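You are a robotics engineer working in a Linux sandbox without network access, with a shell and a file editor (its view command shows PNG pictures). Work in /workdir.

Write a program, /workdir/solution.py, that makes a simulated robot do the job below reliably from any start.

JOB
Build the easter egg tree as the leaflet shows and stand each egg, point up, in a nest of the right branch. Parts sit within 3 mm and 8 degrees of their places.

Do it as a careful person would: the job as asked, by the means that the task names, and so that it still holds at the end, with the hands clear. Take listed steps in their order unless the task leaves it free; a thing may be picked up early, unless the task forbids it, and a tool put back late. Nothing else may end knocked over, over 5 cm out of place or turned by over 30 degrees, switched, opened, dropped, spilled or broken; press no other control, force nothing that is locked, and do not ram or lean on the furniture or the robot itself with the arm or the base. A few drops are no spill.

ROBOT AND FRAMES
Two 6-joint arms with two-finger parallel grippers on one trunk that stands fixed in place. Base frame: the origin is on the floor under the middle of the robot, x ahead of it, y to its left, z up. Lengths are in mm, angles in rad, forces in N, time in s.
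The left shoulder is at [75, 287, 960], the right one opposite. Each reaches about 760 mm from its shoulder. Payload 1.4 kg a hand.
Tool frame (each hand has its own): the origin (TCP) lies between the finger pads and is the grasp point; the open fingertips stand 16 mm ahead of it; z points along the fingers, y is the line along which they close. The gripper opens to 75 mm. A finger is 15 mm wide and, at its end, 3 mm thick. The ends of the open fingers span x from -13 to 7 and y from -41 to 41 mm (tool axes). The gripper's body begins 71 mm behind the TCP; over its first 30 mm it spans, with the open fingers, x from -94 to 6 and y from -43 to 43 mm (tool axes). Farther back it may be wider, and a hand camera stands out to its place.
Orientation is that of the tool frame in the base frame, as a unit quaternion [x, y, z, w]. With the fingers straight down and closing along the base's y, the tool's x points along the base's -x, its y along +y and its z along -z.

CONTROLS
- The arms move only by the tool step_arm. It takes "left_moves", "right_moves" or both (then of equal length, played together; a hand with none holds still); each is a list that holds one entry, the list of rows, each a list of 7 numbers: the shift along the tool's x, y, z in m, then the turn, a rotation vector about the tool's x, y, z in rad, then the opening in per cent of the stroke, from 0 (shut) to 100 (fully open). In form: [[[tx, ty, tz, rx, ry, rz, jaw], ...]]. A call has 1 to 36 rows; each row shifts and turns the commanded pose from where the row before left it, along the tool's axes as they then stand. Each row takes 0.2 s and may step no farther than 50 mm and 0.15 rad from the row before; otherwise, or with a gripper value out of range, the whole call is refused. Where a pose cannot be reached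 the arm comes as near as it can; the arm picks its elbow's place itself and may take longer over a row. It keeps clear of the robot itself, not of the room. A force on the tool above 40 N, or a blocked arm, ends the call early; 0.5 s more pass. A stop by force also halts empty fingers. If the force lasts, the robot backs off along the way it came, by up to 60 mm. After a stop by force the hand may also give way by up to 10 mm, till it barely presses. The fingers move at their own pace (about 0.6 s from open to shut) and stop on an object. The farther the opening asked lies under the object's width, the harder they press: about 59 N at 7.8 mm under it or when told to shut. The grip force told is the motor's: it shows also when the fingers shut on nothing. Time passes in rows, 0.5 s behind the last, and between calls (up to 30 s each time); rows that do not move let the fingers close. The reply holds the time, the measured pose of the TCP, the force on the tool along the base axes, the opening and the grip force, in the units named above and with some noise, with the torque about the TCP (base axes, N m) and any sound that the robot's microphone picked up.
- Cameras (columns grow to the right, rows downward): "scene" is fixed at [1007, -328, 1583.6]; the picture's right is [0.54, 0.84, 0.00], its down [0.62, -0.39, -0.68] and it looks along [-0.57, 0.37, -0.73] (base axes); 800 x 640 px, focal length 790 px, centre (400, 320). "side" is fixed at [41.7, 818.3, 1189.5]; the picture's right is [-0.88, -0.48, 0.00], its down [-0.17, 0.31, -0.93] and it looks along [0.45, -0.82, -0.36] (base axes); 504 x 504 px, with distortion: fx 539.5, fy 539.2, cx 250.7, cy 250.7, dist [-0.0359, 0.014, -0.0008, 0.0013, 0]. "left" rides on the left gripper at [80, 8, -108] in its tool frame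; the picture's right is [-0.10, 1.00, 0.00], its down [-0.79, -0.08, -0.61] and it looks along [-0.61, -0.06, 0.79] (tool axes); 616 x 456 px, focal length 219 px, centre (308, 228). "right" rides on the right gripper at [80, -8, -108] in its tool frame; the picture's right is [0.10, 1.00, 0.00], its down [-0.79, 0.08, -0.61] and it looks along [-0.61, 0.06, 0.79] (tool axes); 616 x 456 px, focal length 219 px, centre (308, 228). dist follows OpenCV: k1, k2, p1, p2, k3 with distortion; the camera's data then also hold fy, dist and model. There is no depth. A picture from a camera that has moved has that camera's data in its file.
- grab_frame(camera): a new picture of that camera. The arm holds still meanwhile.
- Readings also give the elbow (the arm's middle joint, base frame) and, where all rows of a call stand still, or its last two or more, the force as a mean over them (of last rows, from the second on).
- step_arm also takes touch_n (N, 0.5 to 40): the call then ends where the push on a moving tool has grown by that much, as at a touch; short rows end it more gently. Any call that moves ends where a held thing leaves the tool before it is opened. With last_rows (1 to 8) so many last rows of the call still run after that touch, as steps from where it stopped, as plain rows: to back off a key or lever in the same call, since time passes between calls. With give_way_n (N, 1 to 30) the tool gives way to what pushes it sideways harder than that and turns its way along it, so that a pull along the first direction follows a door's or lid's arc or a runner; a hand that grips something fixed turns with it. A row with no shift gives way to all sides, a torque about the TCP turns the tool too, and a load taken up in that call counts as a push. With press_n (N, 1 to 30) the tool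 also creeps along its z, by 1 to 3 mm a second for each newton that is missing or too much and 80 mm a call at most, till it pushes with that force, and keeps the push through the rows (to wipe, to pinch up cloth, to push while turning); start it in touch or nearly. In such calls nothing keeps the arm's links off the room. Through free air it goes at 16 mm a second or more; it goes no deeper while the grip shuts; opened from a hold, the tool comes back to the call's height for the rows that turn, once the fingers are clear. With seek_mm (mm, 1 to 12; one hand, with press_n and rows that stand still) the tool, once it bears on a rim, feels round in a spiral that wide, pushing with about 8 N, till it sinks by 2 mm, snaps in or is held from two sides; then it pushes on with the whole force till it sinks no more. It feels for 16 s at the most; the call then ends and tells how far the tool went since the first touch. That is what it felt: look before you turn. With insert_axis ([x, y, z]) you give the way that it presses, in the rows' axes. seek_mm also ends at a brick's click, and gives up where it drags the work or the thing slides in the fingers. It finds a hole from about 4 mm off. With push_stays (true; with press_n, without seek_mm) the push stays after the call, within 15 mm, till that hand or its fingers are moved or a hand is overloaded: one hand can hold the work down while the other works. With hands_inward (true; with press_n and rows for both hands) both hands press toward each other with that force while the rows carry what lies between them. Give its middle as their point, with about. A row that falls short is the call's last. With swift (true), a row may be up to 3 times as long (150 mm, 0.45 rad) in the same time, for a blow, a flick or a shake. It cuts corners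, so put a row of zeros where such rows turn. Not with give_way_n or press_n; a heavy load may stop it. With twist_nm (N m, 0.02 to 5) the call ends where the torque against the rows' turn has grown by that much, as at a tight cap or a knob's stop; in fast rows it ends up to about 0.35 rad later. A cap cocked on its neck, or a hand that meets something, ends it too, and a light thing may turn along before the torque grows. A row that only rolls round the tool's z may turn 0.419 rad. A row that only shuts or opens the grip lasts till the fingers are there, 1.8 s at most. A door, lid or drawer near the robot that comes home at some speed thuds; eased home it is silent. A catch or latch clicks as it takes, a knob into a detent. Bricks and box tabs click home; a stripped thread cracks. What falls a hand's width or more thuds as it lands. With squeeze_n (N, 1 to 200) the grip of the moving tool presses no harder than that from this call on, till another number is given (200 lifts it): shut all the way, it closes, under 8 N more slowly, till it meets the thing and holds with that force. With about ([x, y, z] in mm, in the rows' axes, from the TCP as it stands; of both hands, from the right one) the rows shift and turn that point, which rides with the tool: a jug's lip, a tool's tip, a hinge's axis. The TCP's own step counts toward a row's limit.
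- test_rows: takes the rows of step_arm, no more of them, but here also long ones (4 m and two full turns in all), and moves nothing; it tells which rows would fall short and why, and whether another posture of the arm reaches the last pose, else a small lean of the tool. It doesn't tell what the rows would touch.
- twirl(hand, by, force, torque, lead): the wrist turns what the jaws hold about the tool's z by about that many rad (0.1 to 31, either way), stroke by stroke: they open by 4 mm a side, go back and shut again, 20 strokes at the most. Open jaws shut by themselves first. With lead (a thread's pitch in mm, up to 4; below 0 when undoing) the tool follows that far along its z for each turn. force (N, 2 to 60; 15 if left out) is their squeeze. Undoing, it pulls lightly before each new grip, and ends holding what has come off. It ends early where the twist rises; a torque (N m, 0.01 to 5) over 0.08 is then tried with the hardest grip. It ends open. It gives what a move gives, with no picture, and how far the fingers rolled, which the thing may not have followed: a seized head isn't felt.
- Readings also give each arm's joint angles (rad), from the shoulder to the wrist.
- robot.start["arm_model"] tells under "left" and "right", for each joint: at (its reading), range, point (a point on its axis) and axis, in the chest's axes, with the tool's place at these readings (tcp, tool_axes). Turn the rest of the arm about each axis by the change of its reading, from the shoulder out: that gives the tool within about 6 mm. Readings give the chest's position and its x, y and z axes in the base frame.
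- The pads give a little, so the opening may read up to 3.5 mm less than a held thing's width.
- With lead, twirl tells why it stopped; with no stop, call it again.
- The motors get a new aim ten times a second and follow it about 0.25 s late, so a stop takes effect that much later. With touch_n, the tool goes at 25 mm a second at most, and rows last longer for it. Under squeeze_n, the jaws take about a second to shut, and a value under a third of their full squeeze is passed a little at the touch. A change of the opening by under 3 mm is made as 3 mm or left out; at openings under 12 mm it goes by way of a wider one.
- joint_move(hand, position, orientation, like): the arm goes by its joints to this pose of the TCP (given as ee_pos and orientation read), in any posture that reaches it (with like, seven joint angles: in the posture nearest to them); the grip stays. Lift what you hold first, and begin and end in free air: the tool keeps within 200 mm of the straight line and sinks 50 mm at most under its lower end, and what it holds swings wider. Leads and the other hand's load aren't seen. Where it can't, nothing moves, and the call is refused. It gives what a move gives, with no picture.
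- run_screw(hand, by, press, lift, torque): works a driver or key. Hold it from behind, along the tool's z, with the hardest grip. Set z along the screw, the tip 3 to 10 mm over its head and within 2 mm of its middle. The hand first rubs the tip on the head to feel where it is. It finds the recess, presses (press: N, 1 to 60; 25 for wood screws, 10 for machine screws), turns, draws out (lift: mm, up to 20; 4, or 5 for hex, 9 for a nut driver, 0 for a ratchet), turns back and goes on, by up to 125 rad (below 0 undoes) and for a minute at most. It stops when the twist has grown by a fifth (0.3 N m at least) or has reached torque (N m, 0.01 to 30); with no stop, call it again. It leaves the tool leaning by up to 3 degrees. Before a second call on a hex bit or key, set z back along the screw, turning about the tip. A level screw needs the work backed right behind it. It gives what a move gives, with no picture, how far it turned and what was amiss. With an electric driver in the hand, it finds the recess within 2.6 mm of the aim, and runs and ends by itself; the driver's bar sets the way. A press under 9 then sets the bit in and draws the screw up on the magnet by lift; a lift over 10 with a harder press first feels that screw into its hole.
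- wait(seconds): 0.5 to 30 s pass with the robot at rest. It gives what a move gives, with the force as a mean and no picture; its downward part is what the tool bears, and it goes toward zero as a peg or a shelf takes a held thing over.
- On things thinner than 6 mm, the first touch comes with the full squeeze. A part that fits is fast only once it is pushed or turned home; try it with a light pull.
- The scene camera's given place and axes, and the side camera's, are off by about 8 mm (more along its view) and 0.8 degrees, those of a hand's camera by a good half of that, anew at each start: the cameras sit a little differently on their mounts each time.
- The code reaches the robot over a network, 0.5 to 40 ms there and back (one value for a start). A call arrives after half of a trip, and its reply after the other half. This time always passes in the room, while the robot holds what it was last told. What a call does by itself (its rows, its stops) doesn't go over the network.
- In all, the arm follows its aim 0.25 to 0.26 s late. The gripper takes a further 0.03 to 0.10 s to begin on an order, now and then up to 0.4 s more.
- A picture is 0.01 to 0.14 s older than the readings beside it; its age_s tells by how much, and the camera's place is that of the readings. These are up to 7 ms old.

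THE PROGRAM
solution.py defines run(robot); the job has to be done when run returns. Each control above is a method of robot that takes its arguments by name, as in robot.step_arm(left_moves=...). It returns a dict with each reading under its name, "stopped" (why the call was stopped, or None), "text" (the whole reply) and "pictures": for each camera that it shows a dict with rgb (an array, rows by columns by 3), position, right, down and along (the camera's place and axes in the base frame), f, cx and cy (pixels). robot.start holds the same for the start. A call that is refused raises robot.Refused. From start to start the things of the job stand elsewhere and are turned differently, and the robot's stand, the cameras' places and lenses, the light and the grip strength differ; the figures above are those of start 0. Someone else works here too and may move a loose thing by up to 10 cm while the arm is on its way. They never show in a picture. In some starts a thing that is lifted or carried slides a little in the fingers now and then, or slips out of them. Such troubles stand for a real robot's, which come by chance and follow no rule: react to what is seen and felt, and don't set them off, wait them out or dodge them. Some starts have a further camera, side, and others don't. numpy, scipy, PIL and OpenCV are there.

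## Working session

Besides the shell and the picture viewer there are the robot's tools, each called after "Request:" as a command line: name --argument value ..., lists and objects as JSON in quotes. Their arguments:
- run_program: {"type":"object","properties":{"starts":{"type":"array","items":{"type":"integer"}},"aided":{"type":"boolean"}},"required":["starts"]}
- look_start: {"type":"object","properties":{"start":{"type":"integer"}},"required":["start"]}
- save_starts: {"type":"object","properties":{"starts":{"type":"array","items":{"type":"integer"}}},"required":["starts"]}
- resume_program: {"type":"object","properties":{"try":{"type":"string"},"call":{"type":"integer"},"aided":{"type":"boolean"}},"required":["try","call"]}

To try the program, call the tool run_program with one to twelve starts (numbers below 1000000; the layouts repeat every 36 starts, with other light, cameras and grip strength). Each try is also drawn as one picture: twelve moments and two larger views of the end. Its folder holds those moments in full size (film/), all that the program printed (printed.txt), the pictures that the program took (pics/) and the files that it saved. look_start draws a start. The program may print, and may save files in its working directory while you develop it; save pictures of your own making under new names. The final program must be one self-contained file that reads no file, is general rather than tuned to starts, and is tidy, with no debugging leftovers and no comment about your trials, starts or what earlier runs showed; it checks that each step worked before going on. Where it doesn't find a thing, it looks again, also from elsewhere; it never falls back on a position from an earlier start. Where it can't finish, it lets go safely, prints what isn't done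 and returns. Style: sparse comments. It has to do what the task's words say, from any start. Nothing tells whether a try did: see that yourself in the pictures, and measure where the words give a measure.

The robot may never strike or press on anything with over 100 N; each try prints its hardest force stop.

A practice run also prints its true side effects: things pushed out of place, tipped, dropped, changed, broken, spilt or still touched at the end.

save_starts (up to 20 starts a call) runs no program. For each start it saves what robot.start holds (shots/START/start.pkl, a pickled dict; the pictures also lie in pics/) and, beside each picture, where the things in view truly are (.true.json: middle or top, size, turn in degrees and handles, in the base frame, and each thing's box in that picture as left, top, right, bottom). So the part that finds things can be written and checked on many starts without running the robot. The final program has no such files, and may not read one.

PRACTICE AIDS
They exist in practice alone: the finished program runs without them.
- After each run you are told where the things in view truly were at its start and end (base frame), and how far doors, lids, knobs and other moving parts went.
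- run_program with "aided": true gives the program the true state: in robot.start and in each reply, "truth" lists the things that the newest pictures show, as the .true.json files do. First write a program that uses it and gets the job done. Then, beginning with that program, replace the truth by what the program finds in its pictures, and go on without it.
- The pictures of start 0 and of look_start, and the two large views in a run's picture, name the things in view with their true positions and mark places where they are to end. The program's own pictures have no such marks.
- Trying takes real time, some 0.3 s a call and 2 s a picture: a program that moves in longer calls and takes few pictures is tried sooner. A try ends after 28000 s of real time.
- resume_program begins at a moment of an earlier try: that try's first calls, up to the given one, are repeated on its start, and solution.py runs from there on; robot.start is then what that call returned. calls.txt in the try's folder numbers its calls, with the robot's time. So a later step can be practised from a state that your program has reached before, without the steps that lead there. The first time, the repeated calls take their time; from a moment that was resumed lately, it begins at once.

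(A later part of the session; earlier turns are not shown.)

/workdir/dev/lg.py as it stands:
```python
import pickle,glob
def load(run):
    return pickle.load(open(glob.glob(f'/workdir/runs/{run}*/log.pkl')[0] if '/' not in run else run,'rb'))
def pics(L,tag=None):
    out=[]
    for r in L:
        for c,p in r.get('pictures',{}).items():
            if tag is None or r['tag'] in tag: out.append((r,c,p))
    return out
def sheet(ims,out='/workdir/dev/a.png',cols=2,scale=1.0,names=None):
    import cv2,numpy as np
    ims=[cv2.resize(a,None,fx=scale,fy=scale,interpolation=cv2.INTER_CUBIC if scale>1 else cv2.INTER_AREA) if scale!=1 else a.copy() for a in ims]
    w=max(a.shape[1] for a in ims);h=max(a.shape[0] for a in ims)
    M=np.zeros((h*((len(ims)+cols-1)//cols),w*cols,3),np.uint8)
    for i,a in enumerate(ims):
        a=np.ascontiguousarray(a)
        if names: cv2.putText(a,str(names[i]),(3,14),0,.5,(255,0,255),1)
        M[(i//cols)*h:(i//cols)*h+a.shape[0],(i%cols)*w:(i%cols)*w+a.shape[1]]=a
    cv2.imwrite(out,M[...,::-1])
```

View /workdir/runs/019_start259/film.png

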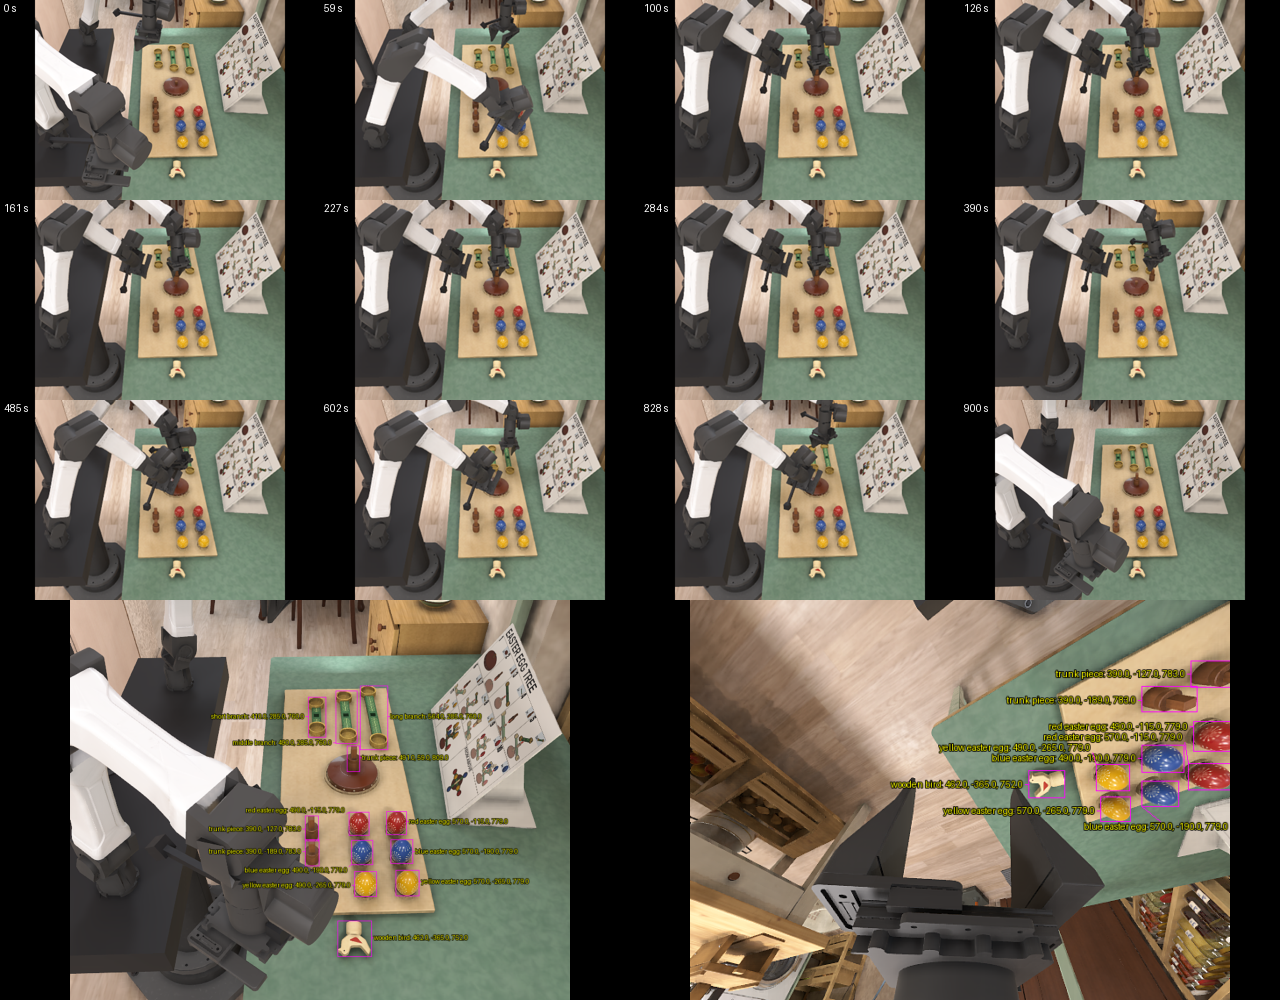

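```bash
cd /workdir; L=runs/019_start259/log.txt; sed -n 1,40p $L | cut -c1-220; sed -n 530,550p $L | cut -c1-200; cat dev/sh.py; cat dev/v2.py; grep -h "board" runs/01[6-9]*/log.txt | grep hands | sed 's/.*hands//' 
```

```text
[4 6s]   spin trunk piece by 3.6 hd 5.2
[4 6s]   spin trunk piece by 0.9 hd 2.6
[4 6s]   spin trunk piece by 1.8 hd 5.1
[4 6s] search 34.9s missing ['long branch', 'middle branch', 'red egg', 'bird'] ye [  18.6 -325.1    0. ] lean 0.0 hd -0.7; be [  18.3 -249.9    0. ] lean 0.0 hd -3.8; sb [-60.3 225.1   0. ] lean 0.0 hd 89.9; tp [ -81.1 
[5 41s] watch 0.6s left True eye-target [  35.3 -159.3  131.8]
[6 41s] look#0 l 28.0mm 3.6deg m0.36 ha:124/49 1.4s
[6 41s] search 2.1s missing ['long branch', 'middle branch', 'red egg', 'bird'] 
[7 49s] watch 0.7s right True eye-target [ -42.4 -167.9  120. ]
[8 49s] look#1 r 5.8mm 3.2deg m0.64  0.4s
[8 49s] search 5.6s missing ['long branch', 'middle branch', 'bird'] re [ 100.1 -174.7   -0. ] lean 0.0 hd -1.1
[8 49s] board [456.9  56.  752. ] lean 0.0 hd 2.7 hands [array([7.1, 2.5, 3.7]), array([-1.4,  3.2, -0.2])]
[9 59s] watch 0.6s left True eye-target [-119.8   -9.   200.1]
[10 59s] look#3 l 4.1mm 0.2deg m0.49 fo:29/52 ha:125/49 0.2s
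[10 59s] search 2.2s missing ['bird'] mb [ 19.9 224.5   0. ] lean 0.0 hd 90.1; lb [ 99.8 224.6   0. ] lean 0.0 hd 90.0
[11 59s] OVERLOOK
[11 59s] search 0.3s missing ['bird'] 
[12 66s] watch 0.4s right True eye-target [-87.3 -79.4 254.3]
[13 66s] look#4 r 3.7mm 1.0deg m0.70  0.3s
[13 66s] search 0.4s missing [] bi [  -4.7 -394.7    1.8] lean 99.6 hd 179.8
[13 66s] plan 1.0s trunk piece [382.7 -73.6 752. ] lean 0.0 hd 1.9 cost 1.5 left to peg [476.4  56.6 778. ] tilt -20 rough 0
[15 76s] look#5 l 13.5mm 1.9deg m0.54 ha:136/4 0.4s
[16 78s] travel 1.0s left err [-0.  -1.7  0.5]
[17 78s] look#6 l 0.6mm 0.3deg m0.67 re:37/43 ha:136/9 0.4s
[17 78s] search 0.0s missing [] 
[17 78s]   spin trunk piece by -2.7 hd -2.8
[18 81s]   line l err [-1.3 -1.6  0.2] F [-0.7  1.2 -0.3]
[19 81s] look#7 l 1.0mm 0.1deg m0.59 re:23/52 ha:136/8 0.4s
[19 81s] search 0.0s missing [] 
[20 83s]   grip l (40,) 25.4 34.5
[21 83s] look#8 l 0.3mm 0.0deg m0.61 held [-3.1 -1.5  0.1] [ 0.4  0.3 -1.6] ha:125/17 0.4s
[22 86s]   line l err [-0.5  0.8 -3.1] F [-1.2  0.9 -1. ]
[23 89s] travel 0.4s left err [-1.  -0.3  0.2]
[24 95s] watch 1.1s right True eye-target [-212.5 -128.6   68.2]
[26 95s] look#9 l 2.2mm 0.2deg m0.64 r 5.1mm 0.9deg m0.62 held [-0.2 -0.3  0.4] [-0.8 -1.  -0.9] tp:197/71 tp:20/5 ha:163/14 0.7s
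[26 95s]   slid trunk piece share 0.83 by 2.0
[26 95s]   spin trunk piece by -0.9 hd 1.7
[26 95s] search 0.0s missing [] 
[27 98s]   line l err [-0.  -1.4 -0.2] F [ 1.  -0.7  0.7]
[29 98s] look#10 l 0.4mm 0.0deg m0.66 r 0.3mm 0.0deg m0.62 held [0.1 0.1 0.1] [ 0.3 -0.1 -0.9] tp:196/79 tp:22/5 ha:160/14 0.7s
[30 100s]   hit l err [0.5 0.2 1.2]
[370 504s] plan 0.3s long branch [546.1 283.9 752. ] lean 0.2 hd 92.6 cost 0.6 left to trunk piece [478.2  56.2 811.8] tilt -15 rough 0
[371 511s] travel 0.5s left err [3.7 0.2 2.3]
[372 511s] look#94 l 2.6mm 0.5deg m0.64 ha:137/5 0.5s
[372 511s] search 0.0s missing [] 
[373 513s]   line l err [ 2.1 -2.1  2.5] F [-4.3  0.6  0.3]
[374 513s] look#95 l 1.0mm 0.2deg m0.69 ha:137/11 0.4s
[374 513s] search 0.0s missing [] 
[375 516s]   hit l err [ 1.7 -0.   1.9]
[376 516s] look#96 l 1.3mm 0.1deg m0.58 ha:137/6 0.3s
[376 516s] search 0.0s missing [] 
[377 518s]   hit l err [2.3 0.7 2.9]
[378 518s] look#97 l 0.7mm 0.1deg m0.71 ha:137/13 0.5s
[378 518s] search 0.0s missing [] 
[379 520s]   hit l err [2.1 0.8 2.6]
[380 520s] look#98 l 0.6mm 0.1deg m0.74 ha:137/10 0.5s
[380 520s] search 0.0s missing [] 
[381 523s]   hit l err [1.6 0.  2.3]
[382 525s]   grip l (40,) 0.0 0.0
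[384 527s]   open l (42.6,) 42.5
[384 527s] FORGET long branch [546.7 285.6 752. ] lean 0.2 hd 92.8
[384 527s] >> no hold on the long branch
# python3 dev/sh.py RUN WHAT HALF k k k...   overlays round the held part / a kind / whole (-)
exec(open('/workdir/dev/v2.py').read())
run,what,half=sys.argv[1],sys.argv[2],int(sys.argv[3]);ims=[]
if '_' not in run: run=sorted(glob.glob(f'/workdir/runs/*_start{run}'))[-1].split('/')[-1]
for k in map(int,sys.argv[4:]):
    job,arms=restore(run,k);h=job.holder()
    if what=='-': c=None
    elif what=='held': c=middle(h.held) if h else arms[0].hand.T[:3,3]
    elif what=='top': c=middle(job.tree[-1])+UP*20
    elif what=='tool': c=arms[0].hand.T[:3,3]
    else: c=np.array(what.split(','),float)
    for v in views_of(job,arms):
        a=overlay(v,job.things,c,half,int(os.environ.get('S',400)),draw=not os.environ.get('RAW'));cv2.putText(a,str(k),(4,16),0,.6,(255,255,255),2);ims.append(a)
n=int(os.environ.get('N',4))
while len(ims)%n and len(ims)>n: ims.append(ims[0]*0)
cv2.imwrite('/workdir/dev/a.png',np.vstack([np.hstack(ims[i:i+n]) for i in range(0,len(ims),n)])[...,::-1])
import pickle,json,sys,time,glob,os
for _f in ('a_geom','b_shapes','c_vision','d_arm','e_plan','f_job'): exec(compile(open(f'/workdir/src/{_f}.py').read(),_f,'exec'))
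sys.path.insert(0,'/workdir/dev')
from lg import sheet
np.set_printoptions(precision=2,suppress=True,linewidth=200)
def rundir(r): return glob.glob(f'/workdir/runs/{r}')[0]
def picture(run,call,cam):
    f=sorted((x for x in glob.glob(f'{rundir(run)}/pics/*.png') if '/000_' not in x),key=lambda x:int(os.path.basename(x).split('_')[0]))[call-1][:-4];assert cam in f[-6:],f;p=json.load(open(f+'.json'));p['rgb']=cv2.imread(f+'.png')[...,::-1].copy();return p
class Replay:
    class Refused(Exception): pass
    def __init__(s,run,call): s.run,s.call=run,call
    def grab_frame(s,camera):
        s.call+=1;return {'pictures':{camera:picture(s.run,s.call,camera)}}
_snaps={}
def snaps(run):
    if run not in _snaps: _snaps[run]=pickle.load(open(rundir(run)+'/snaps.pkl','rb'))
    return _snaps[run]
def restore(run,k,which='after'):
    sn=snaps(run)[k];st=sn[which];job=Job.__new__(Job);B=[]
    for kind,local,cov,par in st['bodies']:
        b=Body(local) if kind=='eye' else Thing(kind,local,np.ones(6));b.local,b.cov=local.copy(),cov.copy();B.append(b)
    for b,x in zip(B,st['bodies']): b.parent=B[x[3]] if x[3] is not None else None
    job.board,job.parts,job.tree,job.rings=B[0],B[1:-4],[B[i] for i in st['tree']],list(st['rings']);job.arms=[];job.furnish();job.views=[];job.leads=[];job.sites={B[i]:Site(B[x[0]],x[1],x[2],x[3],[]) for i,x in st.get("sites",{}).items()}
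    for i,x in st.get('sites',{}).items():
        if len(x)>4: job.sites[B[i]].place=x[4];job.sites[B[i]].supports=[B[i].parent]
    job.overseer=Body(st.get('overseer',np.eye(4)));job.seen={}
    for b,c in zip(B,st.get('checked',[])): b.checked=c
    for k_,v in st.get('job',{}).items(): setattr(job,k_,v)
    job.robot=Replay(run,sn['before']['pic'] if 'before' in sn else st['pic']-2)
    for i,d in enumerate(st['arms']):
        a=Arm.__new__(Arm);vars(a).update({k:(v.copy() if hasattr(v,'copy') else v) for k,v in d.items()});a.hand,a.eye=B[-4+i],B[-2+i];a.held=B[d['held']] if d['held'] is not None else None;a.hand.solids=hand_shape(a.opening);a.forearm=Thing('forearm',a.foot@pose(links(a.q)[1],turn(2,a.q[0])@turn(1,a.q[1]+a.q[2]-BEND)),np.ones(6));a.robot=job.robot;job.arms.append(a)
    job.arms[0].mate,job.arms[1].mate=job.arms[::-1]
    job.steadier=next((a for a in job.arms if a.name==st.get('steadier')),None)
    return job,[a for n in sn['arms'] for a in job.arms if a.name==n]
def overlay(view,things,centre=None,half=60,size=500,draw=True,gamma=1):
    H,W=view.raw.shape[:2]
    if centre is None: s=size/W*1.0;o=np.zeros(2);wh=(size,int(H*s))
    else: s=size/2/half;o=view.project(np.array(centre,float))-half;wh=(size,size)
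    a=cv2.warpAffine(view.raw,np.array([[s,0,-o[0]*s],[0,s,-o[1]*s]]),wh,flags=cv2.INTER_CUBIC if s>1 else cv2.INTER_AREA)
    if gamma!=1: a=np.uint8(255*(a/255.)**gamma)
    if draw:
        m=view.outline(things,things)
        for p in (m.u-o)*s: cv2.circle(a,tuple(map(int,np.round(p*8))),10 if s>2 else 5,(255,0,255) if s<=2 else (0,255,255),-1,cv2.LINE_AA,3)
    return a
def views_of(job,arms):
    out=[]
    for a in arms:
        p=job.robot.grab_frame(a.name)['pictures'][a.name];v=View(p,a.eye);v.raw=p['rgb'];out.append(v)
    return out
 [array([-3. , -0.9,  2.1]), array([ 3.4, -5.9, -4.9])]
 [array([-0.2,  0.9, -2.3]), array([ 3.8,  0.4, -1.2])]
 [array([ 3.5,  0.7, -2.1]), array([0.3, 7.2, 1.9])]
 [array([-1.7,  3.6,  2. ]), array([-2.6,  1.8,  0.3])]
 [array([ 1.9, -1.4,  0.9]), array([ 0.5, -1.8, -1.1])]
 [array([ 3.5,  3.1, -0.3]), array([-2.3, -0.2,  2.4])]
 [array([ 8. ,  0.4, -1.1]), array([ 0.7,  7.3, -4.2])]
 [array([ 4.1,  0.9, -7.3]), array([-0.8,  0.5,  2.8])]
 [array([ 4.7, -0.4, -3.6]), array([-0.7,  2.9,  5.3])]
 [array([-1.1, -3.3,  4.1]), array([ 2.9,  1.8, -3.1])]
 [array([-2.3,  1. ,  8.6]), array([-2.9,  4.4,  3.4])]
 [array([3.6, 0.3, 1. ]), array([ 0.6, -3.1,  0.4])]
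 [array([ 4.7, -0.4, -3.6]), array([-0.7,  2.9,  5.2])]
 [array([ 0.9, -4. ,  3.6]), array([-2. , -0.7, -2.6])]
 [array([ 6. , -2.2, -3.2]), array([-1.3,  1.1,  8.7])]
 [array([-4.7,  0.8,  0.9]), array([ 1. , -3.2,  0.1])]
 [array([-4.3, -0.8,  3.6]), array([ 2.6,  3.2, -1.9])]
 [array([-1.9,  0.3,  4.8]), array([-1.6, -0.9,  5. ])]
 [array([ 2. , -1.9, -4.1]), array([-4.7,  3.3,  6. ])]
 [array([-1.6, -2.4,  3.3]), array([ 4.2,  1.9, -0.8])]
 [array([ 0.9, -0.2, -4.2]), array([-5.8,  1.2,  9.2])]
 [array([ 1.3, -2.7,  0.4]), array([-2.3, -3.7,  1.1])]
 [array([0.1, 1. , 2.3]), array([ 5. ,  0.6, -1. ])]
 [array([ 1.8, -3.6, -1.5]), array([ 5.8, -5.6,  2.8])]
 [array([-0. , -0.1,  5. ]), array([ 4.1, -4.7,  1.9])]
 [array([4.2, 3. , 1.9]), array([ 0.7, -9.6,  9. ])]
 [array([-0.2, -0.1,  1.4]), array([-3. , -5.9, -0.7])]
 [array([ 3.9, -4. , -0.8]), array([ 6.2,  0.5, -3. ])]
 [array([-6.3,  0.2,  4.1]), array([-7.9,  4.4,  8.7])]
 [array([-1.3, -1.3,  1. ]), array([0.1, 3.2, 2.8])]
 [array([ 8.5,  0.6, -0.9]), array([-5.7, -4.1,  7.6])]
 [array([-1.8,  4. ,  2.8]), array([-3.1, -2.8, -1.2])]
 [array([-1.4, -1.2,  4.2]), array([-1. ,  4. , -4.8])]
 [array([7.1, 2.5, 3.7]), array([-1.4,  3.2, -0.2])]
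 [array([ 2.6, -5.8, -5.1]), array([-0.8,  2.4, -2. ])]
 [array([2.1, 2. , 0.4]), array([ 7.6, -1.9, -7.3])]
 [array([ 1.5,  0.1, -7. ]), array([ 1. , -0.2, -1. ])]
 [array([ 1.2, -1.8,  2.3]), array([-0.4, -4. , -0. ])]
 [array([3.8, 0.2, 0.6]), array([-0.9,  5. , -0.8])]
 [array([-1.1,  2.1,  0.3]), array([-3.3, -0.4, -3. ])]
```

```bash
cd /workdir; export OMP_NUM_THREADS=1; S=616 N=2 python3 dev/sh.py 259 - 100 0 5 98 9; for d in runs/01[6-9]*; do echo -n "$(basename $d) "; grep -c "ha:[0-9]*/[0-3]\?[0-9] " $d/log.txt | tr '\n' '/'; grep -c "look#" $d/log.txt; done | awk '{printf "%s %s; ", substr($1,2,2) substr($1,10), $2}'
```

```text
16156 7/159; 16157 0/274; 16160 0/174; 16163 0/165; 16165 0/149; 16167 0/164; 16169 0/186; 16172 0/142; 16174 0/98; 16175 9/184; 16177 0/170; 16178 1/176; 17174 0/233; 17182 0/194; 17186 0/248; 17187 0/206; 18219 0/150; 18221 0/232; 18226 0/189; 18229 2/175; 18230 0/165; 18234 5/169; 18236 0/175; 18238 0/155; 18240 0/167; 18242 0/148; 18245 0/155; 18248 0/154; 19252 0/175; 19253 0/152; 19254 0/153; 19256 0/287; 19258 0/168; 19259 173/177; 19260 0/166; 19261 10/163; 19263 137/172; 19264 4/160; 19267 1/157; 19268 0/285; 
```

View /workdir/dev/a.png

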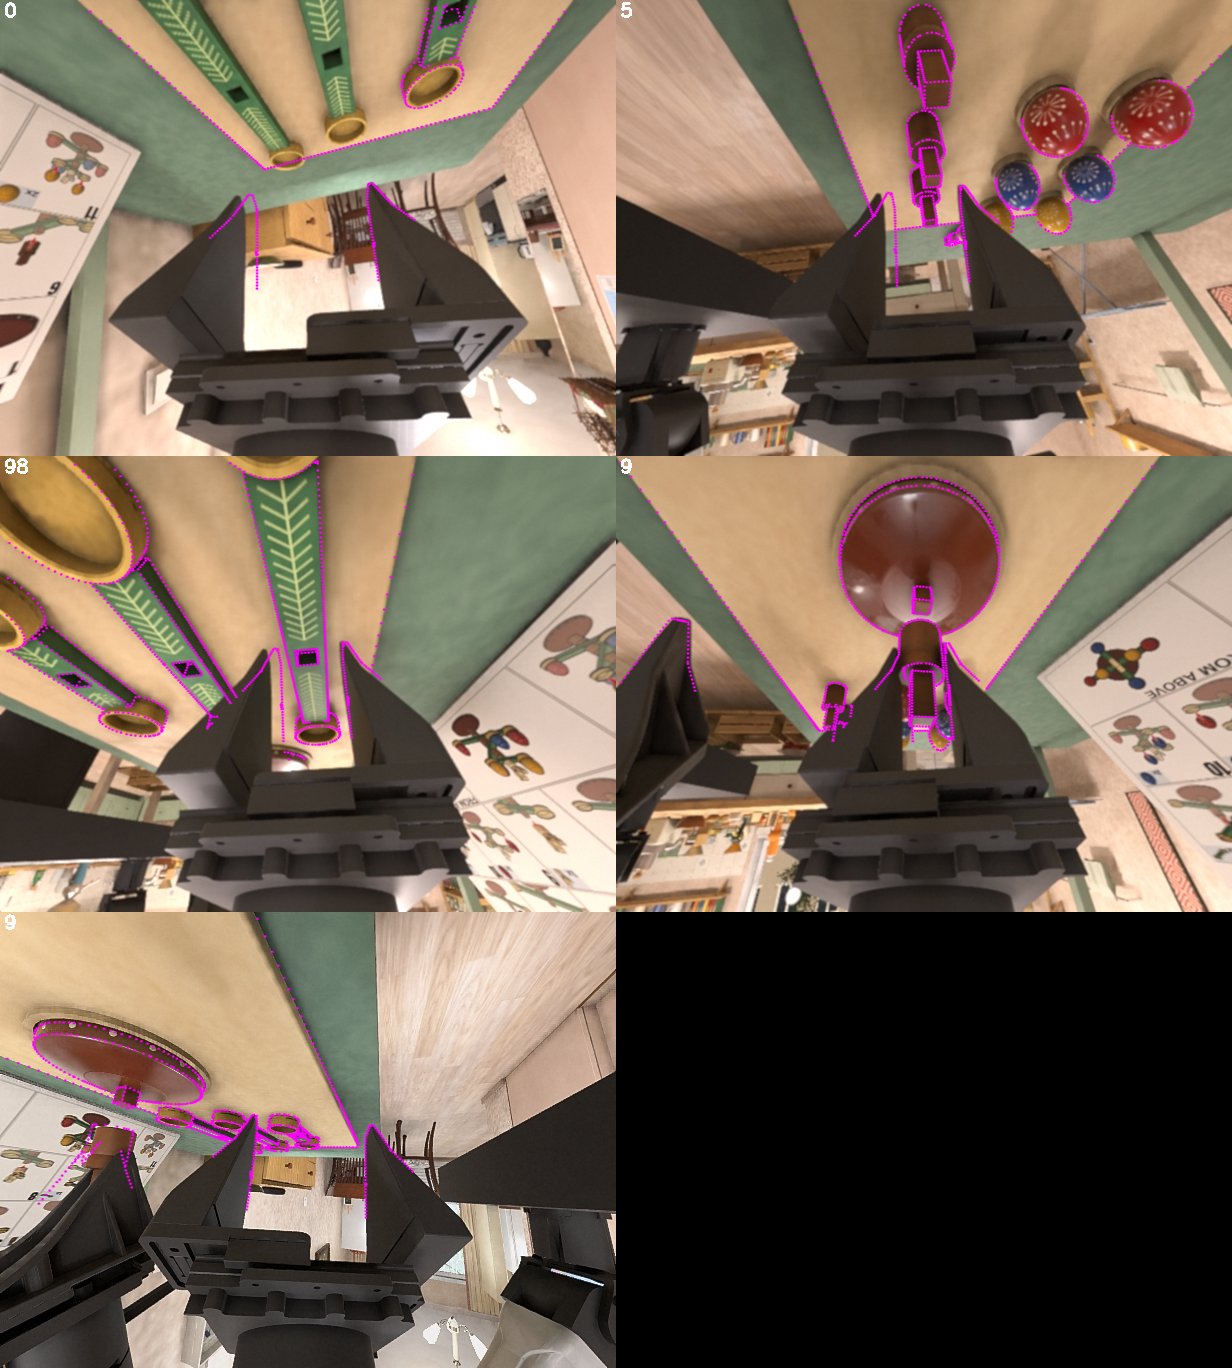

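```bash
cd /workdir; export OMP_NUM_THREADS=1; L=runs/019_start263/log.txt; grep -n "PUT\|FORGET\|>>\|grip\|board\|RELIEVE" $L | cut -c1-170 | head -48; grep "look#" $L | head -12 | cut -c1-150; S=616 N=2 python3 dev/sh.py 263 - 100 2 6 8
```

```text
11:[8 44s] board [471.5 161.4 752. ] lean 0.0 hd -0.6 hands [array([ 1.5,  0.1, -7. ]), array([ 1. , -0.2, -1. ])]
12:[8 44s] plan 46.1s trunk piece [312.6  98.5 754.5] lean 91.7 hd 157.2 cost 22.8 left to board [419.2  83.8 766.5] tilt 75 rough 0
31:[22 96s]   grip l (40,) 27.3 36.8
51:[37 120s] PUT trunk piece on board [ 2.  -3.1  0.2] lean 1.6 hd 0.1 holds True | tree leans []
56:[41 129s] FORGET trunk piece [425.   84.  765.3] lean 91.9 hd 106.2
59:[41 129s] >> the trunk piece is not where it was
68:[46 139s]   grip l (40,) 26.7 32.3
126:[93 218s] PUT trunk piece on peg [ 0.2  0.5 -0. ] lean 0.4 hd 90.2 holds True | tree leans []
144:[105 239s]   grip l (40,) 24.3 32.6
177:[133 278s] PUT long branch on trunk piece [0.5 0.2 0. ] lean 0.5 hd -179.8 holds True | tree leans [0.3]
186:[139 298s]   grip l (40,) 24.9 32.2
225:[168 337s] PUT trunk piece on trunk piece [-0.  -0.5 -0.8] lean 0.5 hd -0.4 holds True | tree leans [0.1 0.2]
243:[180 360s]   grip l (40,) 24.3 36.8
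280:[210 400s] PUT middle branch on trunk piece [ 0.1  0.8 -0.4] lean 1.1 hd 179.5 holds True | tree leans [0.2 0.2 0.3]
295:[220 420s]   grip l (40,) 23.4 32.8
342:[254 461s] PUT trunk piece on trunk piece [ 0.1 -0.1 -0.6] lean 0.5 hd 2.2 holds True | tree leans [0.1 0.1 0.  0.1]
360:[266 483s]   grip l (40,) 24.3 37.1
393:[296 519s] PUT short branch on trunk piece [ 0.6 -0.3 -0.2] lean 0.7 hd -178.7 holds True | tree leans [0.  0.1 0.1 0.1 0.1]
394:[296 519s] FORGET bird [ 388.  -158.4  751.9] lean 0.1 hd -1.3
422:[315 562s]   grip l (40,) 15.3 34.9
467:[351 608s] PUT bird on trunk piece [-0.1  0.7  0.4] lean 1.5 hd -1.7 holds True | tree leans [0.  0.  0.  0.1 0.1 0.2]
487:[364 640s]   grip l (20,) 43.5 16.1
509:[383 683s] PUT red egg on long branch [ 0.3 -0.5 -0.4] lean 0.2 hd -20.6 holds True | tree leans [0.1 0.6 0.1 0.5 0.6 0.9 1. ]
529:[395 708s]   grip r (20,) 41.1 16.4
533:[400 715s] >> the right arm stopped: stopped in row 8 (right hand): the held thing left the tool; the commanded pose is now the measured one
534:[400 715s] FORGET red egg [531.1  17.6 873.3] lean 2.2 hd 42.9
547:[406 736s] >> the red egg is turned otherwise than it seemed
555:[408 742s] RELIEVE left
560:[412 763s] plan 44.5s red egg [510.6  12.6 779. ] lean 104.0 hd 138.2 cost 84.0 left to board [372.6 509.9 778.8] tilt 90 rough 0
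584:[426 832s]   grip l (20,) 36.9 16.1
586:[428 834s] FORGET red egg [509.8  12.4 778.9] lean 104.3 hd 131.6
587:[428 834s] >> no hold on the red egg
603:[436 854s] FORGET red egg [497.3   2.4 779. ] lean 104.0 hd 128.8
604:[436 854s] >> no hold takes the red egg to its place
616:[442 894s] FORGET red egg [497.    2.4 779. ] lean 104.0 hd 128.8
617:[442 894s] >> no hold takes the red egg to its place
633:[450 940s] FORGET red egg [496.7   2.8 779. ] lean 104.0 hd 130.3
634:[450 940s] >> no hold takes the red egg to its place
653:[460 990s] FORGET red egg [496.7   2.3 779. ] lean 104.0 hd 128.8
654:[460 990s] >> no hold takes the red egg to its place
670:[468 1036s] FORGET red egg [496.9   2.1 779. ] lean 104.0 hd 128.3
671:[468 1036s] >> no hold takes the red egg to its place
685:[475 1090s] >> the red egg is turned otherwise than it seemed
694:[479 1100s] FORGET red egg [497.1   2.5 779. ] lean 104.0 hd 129.7
695:[479 1100s] >> no hold takes the red egg to its place
709:[485 1141s] >> the red egg is turned otherwise than it seemed
718:[489 1150s] FORGET red egg [494.5   1.1 779.1] lean 104.2 hd 125.4
719:[489 1150s] >> no hold takes the red egg to its place
[6 39s] look#0 l 11.8mm 0.5deg m0.69 ha:126/35 0.7s
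[8 44s] look#1 r 2.1mm 0.5deg m0.57 bo:88/53 fo:88/59 0.5s
[10 79s] look#3 l 2.2mm 0.2deg m0.55 fo:51/55 pe:26/12 ha:137/4 0.4s
[12 82s] look#4 l 0.6mm 0.1deg m0.71 ha:137/8 0.4s
[14 84s] look#5 l 0.9mm 0.1deg m0.66 ha:137/12 0.4s
[16 87s] look#6 l 0.7mm 0.1deg m0.67 tp:92/59 ha:137/11 0.4s
[18 89s] look#7 l 0.1mm 0.0deg m0.71 ha:137/9 0.4s
[20 92s] look#8 l 0.1mm 0.0deg m0.71 ha:137/12 0.4s
[23 96s] look#9 l 0.1mm 0.0deg m0.70 held [ 0.9 -1.3  1.8] [0.6 1.8 0.2] tp:151/56 ha:153/11 0.4s
[26 101s] look#10 l 1.0mm 0.2deg m0.64 held [ 0.  -0.1  0.1] [-0.8 -0.1  0. ] fo:156/60 tp:137/55 ha:153/12 0.3s
[28 104s] look#11 l 3.0mm 0.4deg m0.59 held [ 1.2 -0.8 -0.5] [-1.2  0.8  0.2] tp:140/61 ha:153/13 0.4s
[31 113s] look#12 l 3.6mm 0.4deg m0.59 held [ 0.6 -0.1 -0.3] [-1.   0.3 -0.6] tp:137/77 ha:155/14 0.4s
```

View /workdir/dev/a.png

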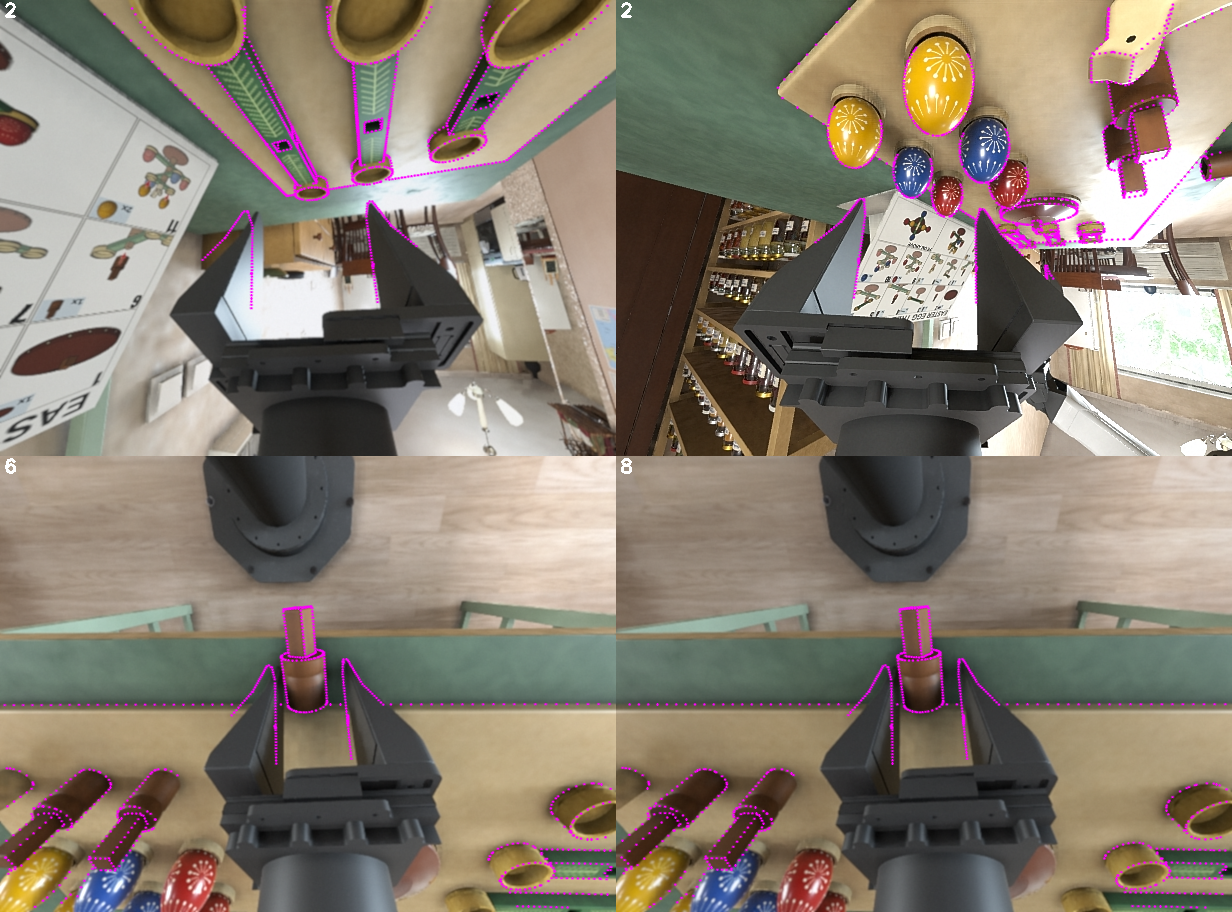

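View /workdir/runs/019_start263/film.png

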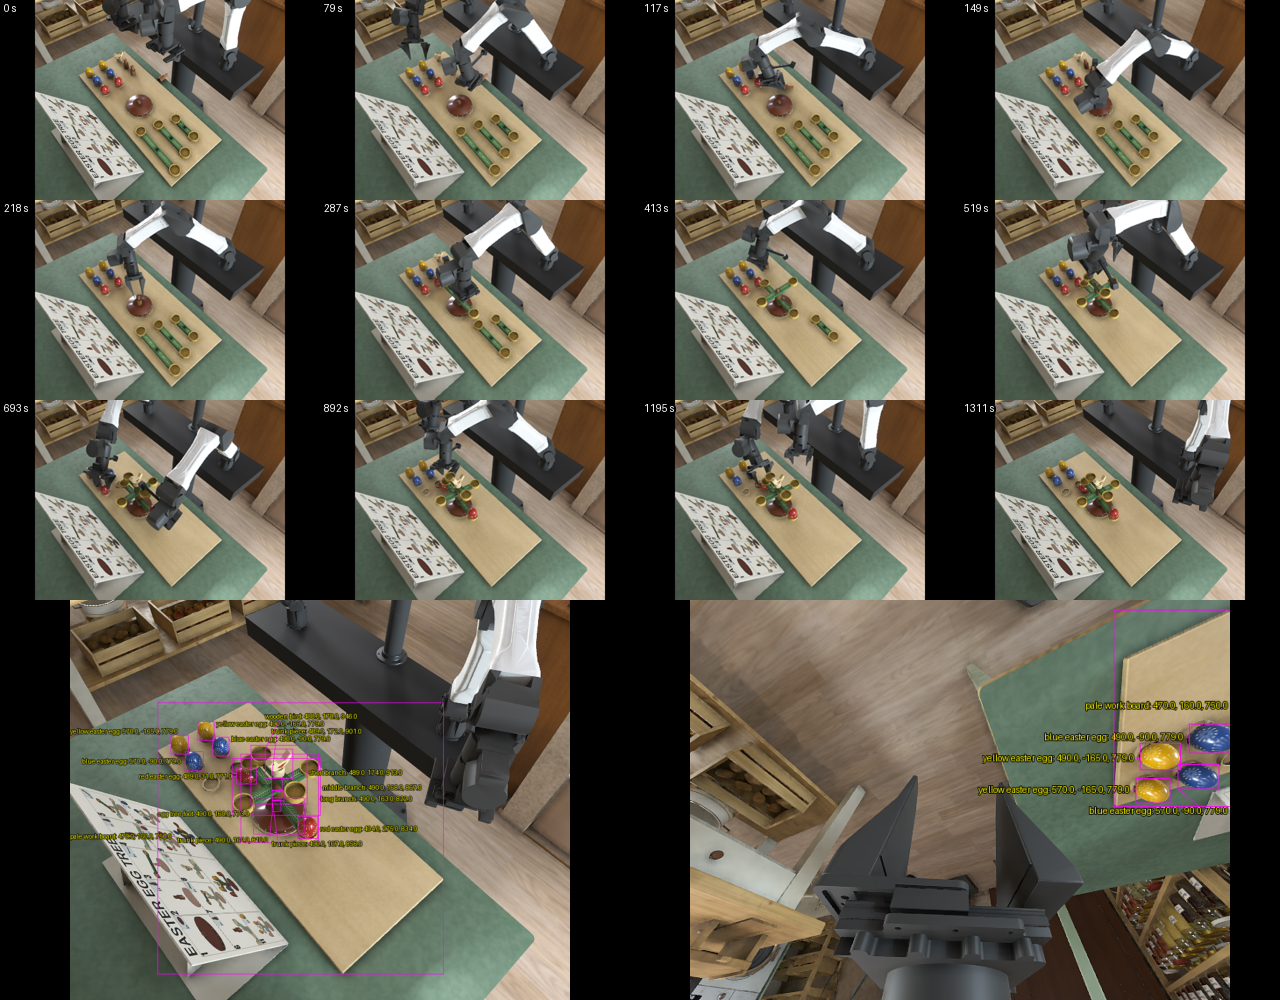

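```bash
cd /workdir; L=runs/019_start263/log.txt; sed -n '529,606p' $L | grep -v "search 0" | cut -c1-190; grep -n "plan" $L | tail -14 | cut -c1-170
```

```text
[395 708s]   grip r (20,) 41.1 16.4
[396 708s] look#128 r 0.1mm 0.0deg m0.62 held [-0.   0.4  0. ] [0.3 0.2 0. ] fo:82/55 0.3s
[397 710s]   line r err [ 0.5  0.1 -3.5] F [ 3.3  2.7 -0.2]
[398 714s] REPLY step_arm stopped in row 8 (right hand): the held thing left the tool; the commanded pose is now the measured one []
[400 715s] >> the right arm stopped: stopped in row 8 (right hand): the held thing left the tool; the commanded pose is now the measured one
[400 715s] FORGET red egg [531.1  17.6 873.3] lean 2.2 hd 42.9
[401 720s] watch 0.4s right True eye-target [-145.1  -48.2  163.5]
[402 720s] look#129 r 0.7mm 0.2deg m0.78 fo:42/57 0.2s
[403 726s] watch 0.3s right True eye-target [  20.6 -119.4  197.9]
[404 726s] look#130 r 1.4mm 0.6deg m0.70  0.3s
[404 726s] plan 3.9s red egg [496.   37.1 752. ] lean 0.0 hd -6.1 cost 8.6 right to long branch [490.7  50.  817.6] tilt -40 rough 0
[405 736s] travel 0.2s right err [ 1.4 -1.6 -0.5]
[406 736s] look#131 r 0.7mm 0.3deg m0.56 sb:18/44 re:66/38 0.3s
[406 736s]   paint red egg z 9.2 share 0.92 slant 2 lean 102
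[406 736s]   lying red egg share 0.86 [518.4  22.8 778.9] lean 104.3 hd 144.9
[406 736s] >> the red egg is turned otherwise than it seemed
[407 742s] watch 0.3s right True eye-target [-117.8 -121.1  118.2]
[408 742s] look#132 r 1.9mm 0.4deg m0.54  0.4s
[408 742s]   paint red egg z 12.3 share 0.84 slant 10 lean 103
[408 742s]   lying red egg share 0.78 [510.6  12.6 779. ] lean 104.0 hd 138.2
[408 742s] STUDY red egg [510.6  12.6 779. ] lean 104.0 hd 138.2
[408 742s] plan 16.4s red egg [510.6  12.6 779. ] lean 104.0 hd 138.2 cost inf
[408 742s] RELIEVE left
[410 761s]   open l (48.4,) 48.3
[411 763s]   line l err [-0.1 -0.2  0.2] F [ 0.7 -0.5  0. ]
[412 763s]   tipping long branch [-0.2 -5.4 -0.6]
[412 763s] look#133 l 0.8mm 0.1deg m0.49  0.9s
[412 763s] plan 44.5s red egg [510.6  12.6 779. ] lean 104.0 hd 138.2 cost 84.0 left to board [372.6 509.9 778.8] tilt 90 rough 0
[415 812s] travel 1.7s left err [ 2.9 -0.8  3.8]
[416 812s] look#134 l 1.0mm 0.3deg m0.60 fo:50/54 ha:80/29 0.5s
[416 812s]   paint red egg z 8.1 share 0.68 slant 7 lean 107
[416 812s]   lying red egg share 0.84 [509.2  12.3 779. ] lean 103.9 hd 131.0
[417 816s]   line l err [2.4 1.6 7.5] F [ 8.8 -3.5  3.6]
[418 816s]   tipping long branch [ 1.3  4.  -0.4]
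[418 816s] look#135 l 0.6mm 0.2deg m0.46  2.1s
[418 816s]   paint red egg z 6.9 share 0.62 slant 7 lean 107
[418 816s]   lying red egg share 0.77 [509.4  12.2 778.9] lean 104.2 hd 131.0
[419 821s]   hit l err [0.9 1.3 7.4]
[420 821s] look#136 l 0.7mm 0.1deg m0.59 ha:42/31 0.4s
[420 821s]   paint red egg z 6.9 share 0.91 slant 6 lean 103
[420 821s]   lying red egg share 0.77 [509.6  12.3 778.9] lean 104.4 hd 131.2
[421 825s]   hit l err [1.3 1.6 7.3]
[422 825s] look#137 l 0.2mm 0.0deg m0.69 ha:42/21 0.3s
[423 827s]   hit l err [ 4.1 -1.6  7.7]
[424 827s] look#138 l 0.2mm 0.1deg m0.74 ha:40/30 0.3s
[425 830s]   hit l err [ 3.8 -1.4  7.2]
[426 832s]   grip l (20,) 36.9 16.1
[428 834s]   open l (60,) 60.0
[428 834s] FORGET red egg [509.8  12.4 778.9] lean 104.3 hd 131.6
[428 834s] >> no hold on the red egg
[429 839s] watch 0.5s left True eye-target [-137.9   40.9  158.7]
[430 839s] look#139 l 0.4mm 0.3deg m0.63 ye:16/31 sb:31/48 ha:128/27 0.4s
[431 845s] watch 0.7s left True eye-target [ -82.5 -125.8  187.6]
[432 845s] look#140 l 2.6mm 0.4deg m0.64 mb:18/11 ha:128/29 0.5s
[433 850s] watch 0.3s left True eye-target [-177.7  -66.4   65.6]
[434 854s] watch 1.0s right True eye-target [-241.  -212.   161.1]
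[436 854s]   tipping long branch [-0.  -0.  -0.2]
[436 854s] look#141 l 1.7mm 0.4deg m0.54 r 0.5mm 0.2deg m0.78 fo:158/54 lb:145/57 1.6s
[436 854s]   paint red egg z 13.1 share 0.79 slant 16 lean 109
[436 854s]   lying red egg share 0.77 [497.3   2.4 779. ] lean 104.0 hd 128.8
[436 854s] STUDY red egg [497.3   2.4 779. ] lean 104.0 hd 128.8
[436 854s] plan 48.0s red egg [497.3   2.4 779. ] lean 104.0 hd 128.8 cost inf
[436 854s] FORGET red egg [497.3   2.4 779. ] lean 104.0 hd 128.8
[436 854s] >> no hold takes the red egg to its place
[437 888s] watch 0.3s left True eye-target [-141.5  -36.   154.3]
[438 888s] look#142 l 2.4mm 0.3deg m0.58 fo:72/54 tp:20/55 ha:128/36 0.3s
560:[412 763s] plan 44.5s red egg [510.6  12.6 779. ] lean 104.0 hd 138.2 cost 84.0 left to board [372.6 509.9 778.8] tilt 90 rough 0
602:[436 854s] plan 48.0s red egg [497.3   2.4 779. ] lean 104.0 hd 128.8 cost inf
615:[442 894s] plan 46.6s red egg [497.    2.4 779. ] lean 104.0 hd 128.8 cost inf
632:[450 940s] plan 40.0s red egg [496.7   2.8 779. ] lean 104.0 hd 130.3 cost inf
652:[460 990s] plan 50.5s red egg [496.7   2.3 779. ] lean 104.0 hd 128.8 cost inf
669:[468 1036s] plan 41.0s red egg [496.9   2.1 779. ] lean 104.0 hd 128.3 cost inf
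679:[472 1075s] plan 1.0s red egg [481.3  16.  752. ] lean 0.0 hd 0.5 cost 2.8 right to long branch [482.1  51.9 825.7] tilt -50 rough 0
693:[479 1100s] plan 39.4s red egg [497.1   2.5 779. ] lean 104.0 hd 129.7 cost inf
703:[483 1136s] plan 0.6s red egg [479.4  22.4 752. ] lean 0.0 hd -4.9 cost 2.6 right to long branch [482.2  51.2 825. ] tilt -40 rough 0
717:[489 1150s] plan 33.5s red egg [494.5   1.1 779.1] lean 104.2 hd 125.4 cost inf
729:[493 1185s] plan 0.6s red egg [478.9  22.7 752. ] lean 0.0 hd -5.4 cost 2.7 right to long branch [482.1  51.  824.7] tilt -40 rough 0
743:[499 1199s] plan 42.7s red egg [496.8   2.1 779. ] lean 104.0 hd 129.4 cost 94.4 right to board [ 410.9 -186.8  778.8] tilt 60 rough 0
770:[511 1257s] plan 46.3s red egg [509.5  13.9 778.9] lean 104.0 hd 144.1 cost inf
776:[513 1289s] plan 0.9s red egg [486.7  23.7 752. ] lean 0.0 hd 9.2 cost 4.4 right to long branch [487.   52.9 830.6] tilt -40 rough 0
```

```bash
cd /workdir; for s in 256 268; do echo == $s; grep -n "PUT\|FORGET\|>>\|plan\|RELIEVE\|SHED\|SQUARED\|dip" runs/019_start$s/log.txt | awk '/dip/{n++; next} {if(n) print "   dips " n; n=0; print}' | sed 's/| tree leans.*//' | cut -c1-150; done | grep -v "plan .* cost [0-9]\.[0-9] " 
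```

```text
== 256
   dips 1
81:[65 118s] PUT trunk piece on peg [ 1.1 -2.1 -0.9] lean 0.5 hd 0.3 holds True 
109:[89 159s] PUT long branch on board [-0.   0.4 -0. ] lean 0.0 hd -0.3 holds True 
   dips 1
148:[120 204s] PUT long branch on trunk piece [-0.7  0.6  0.1] lean 0.1 hd -0.1 holds True 
   dips 10
447:[310 473s] >> the trunk piece does not go on to the peg
   dips 9
758:[502 725s] >> the trunk piece does not go on to the peg
760:[503 725s] SHED
763:[506 733s] FORGET trunk piece [389.  -54.9 767. ] lean 58.7 hd 13.7
769:[509 739s] plan 19.0s trunk piece [394.6 -54.6 764. ] lean 90.8 hd -1.9 cost 23.0 right to board [402.9 -85.9 765.9] tilt -75 rough 0
796:[528 786s] PUT trunk piece on board [0.4 0.2 0.5] lean 0.6 hd -0.2 holds True 
   dips 1
872:[583 854s] PUT trunk piece on trunk piece [ 0.2  0.6 -0. ] lean 0.3 hd -1.5 holds True 
   dips 1
923:[623 921s] PUT middle branch on trunk piece [-0.3 -0.3 -0.1] lean 0.0 hd 179.9 holds True 
   dips 1
970:[661 981s] PUT trunk piece on trunk piece [ 0.3 -0.2 -0.1] lean 0.5 hd -0.2 holds True 
   dips 1
1020:[700 1045s] PUT short branch on trunk piece [ 0.2  0.4 -0.3] lean 0.1 hd 0.8 holds True 
1021:[700 1045s] FORGET bird [ 439.1 -261.7  751.9] lean 0.1 hd -2.2
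   dips 2
1114:[768 1144s] PUT bird on trunk piece [0.8 0.2 0.3] lean 1.1 hd 0.9 holds True 
1158:[795 1189s] PUT red egg on board [ 0.4 -2.  -0. ] lean 0.0 hd 1.1 holds True 
1201:[829 1261s] PUT red egg on long branch [-0.5 -0.7  0.7] lean 0.3 hd -115.4 holds True 
1249:[868 1328s] RELIEVE left
1257:[874 1331s] PUT red egg on long branch [ 0.8 -0.2 -0.1] lean 2.5 hd -0.4 holds True 
1258:[874 1331s] plan 47.9s blue egg [ 540.5 -193.7  752.1] lean 0.1 hd -5.9 cost 21.2 right to board [ 400.1 -161.9  752. ] tilt 0 rough 0
1283:[889 1390s] PUT blue egg on board [0.1 2.7 0. ] lean 0.0 hd 0.8 holds True 
1284:[889 1390s] plan 37.7s blue egg [ 400.2 -158.5  752. ] lean 0.0 hd -0.1 cost 18.2 left to middle branch [629.7  54.2 864. ] tilt -75 rough 0
1310:[915 1480s] >> the left arm cannot reach
1331:[933 1505s] PUT blue egg on middle branch [-0.1  0.2  0.6] lean 0.3 hd 90.5 holds True 
1374:[966 1563s] RELIEVE left
1382:[972 1567s] PUT blue egg on middle branch [ 0.2  0.1 -0.2] lean 1.5 hd 0.0 holds True 
1417:[993 1612s] PUT yellow egg on board [ 1.9  1.9 -0. ] lean 0.0 hd 0.9 holds True 
1450:[1020 1672s] PUT yellow egg on short branch [-0.3  0.2 -0.1] lean 7.0 hd 0.2 holds True 
1493:[1055 1732s] PUT yellow egg on short branch [ 0.2 -0.6 -0.2] lean 0.7 hd 0.5 holds True 
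== 268
   dips 9
300:[194 284s] PUT trunk piece on peg [-0.4  0.8  0.3] lean 0.2 hd -0.0 holds True 
   dips 1
337:[227 336s] PUT long branch on trunk piece [-0.6 -0.5  0.7] lean 0.4 hd 179.9 holds True 
338:[227 336s] plan 55.2s trunk piece [269.   56.7 754.4] lean 92.4 hd 160.8 cost 66.2 left to board [523.9 422.  766.5] tilt 60 rough 0
370:[252 406s] PUT trunk piece on board [0.3 0.1 0.3] lean 1.3 hd 0.1 holds True 
   dips 10
728:[485 697s] >> the trunk piece does not go on to the peg
   dips 2
803:[538 757s] PUT trunk piece on trunk piece [ 0.2 -0.2  0.1] lean 0.1 hd -93.3 holds True 
   dips 1
1026:[688 987s] >> the left arm stopped: stopped in row 6 (left hand): the force on the tool passed its limit at 40 N (the readings are from after the
   dips 1
1087:[734 1036s] PUT middle branch on trunk piece [-0.3 -0.6 -0.3] lean 0.1 hd -0.0 holds True 
   dips 1
1137:[774 1091s] PUT trunk piece on trunk piece [ 0.2 -0.2 -0.2] lean 0.6 hd 0.1 holds True 
   dips 1
1192:[819 1152s] PUT short branch on trunk piece [ 0.2 -0.4 -0.1] lean 0.2 hd 179.9 holds True 
1193:[819 1152s] FORGET bird [ 346.8 -207.5  752.2] lean 0.2 hd -1.0
1222:[840 1184s] PUT bird on board [ 3.1  1.8 -0. ] lean 0.0 hd 1.1 holds True 
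   dips 1
1261:[875 1236s] PUT bird on trunk piece [-0.3 -0.1  0.3] lean 0.9 hd -1.0 holds True 
1291:[901 1307s] PUT red egg on long branch [ 0.6 -0.2 -0.3] lean 0.2 hd -54.9 holds True 
1311:[916 1338s] >> the right arm stopped: stopped in row 7 (right hand): the held thing left the tool; the commanded pose is now the measured one
1349:[949 1389s] RELIEVE left
1357:[955 1392s] PUT red egg on long branch [ 1.2 -0.1  0.1] lean 2.4 hd -0.2 holds True 
1394:[986 1474s] PUT blue egg on middle branch [ 1.  -0.6 -0.3] lean 0.6 hd -101.3 holds True 
1431:[1015 1527s] RELIEVE left
1439:[1021 1530s] PUT blue egg on middle branch [-0.1 -2.  -0.3] lean 1.0 hd -0.3 holds True 
1478:[1054 1600s] PUT yellow egg on short branch [-0.4  1.1 -1. ] lean 6.1 hd 0.2 holds True 
1491:[1063 1617s] >> the right arm stopped: stopped in row 7 (right hand): the held thing left the tool; the commanded pose is now the measured one
1492:[1063 1617s] FORGET yellow egg [ 526.9 -208.9  789.3] lean 1.5 hd -0.5
1539:[1101 1685s] PUT yellow egg on short branch [ 0.1  0.2 -0.2] lean 1.0 hd 0.2 holds True 
```

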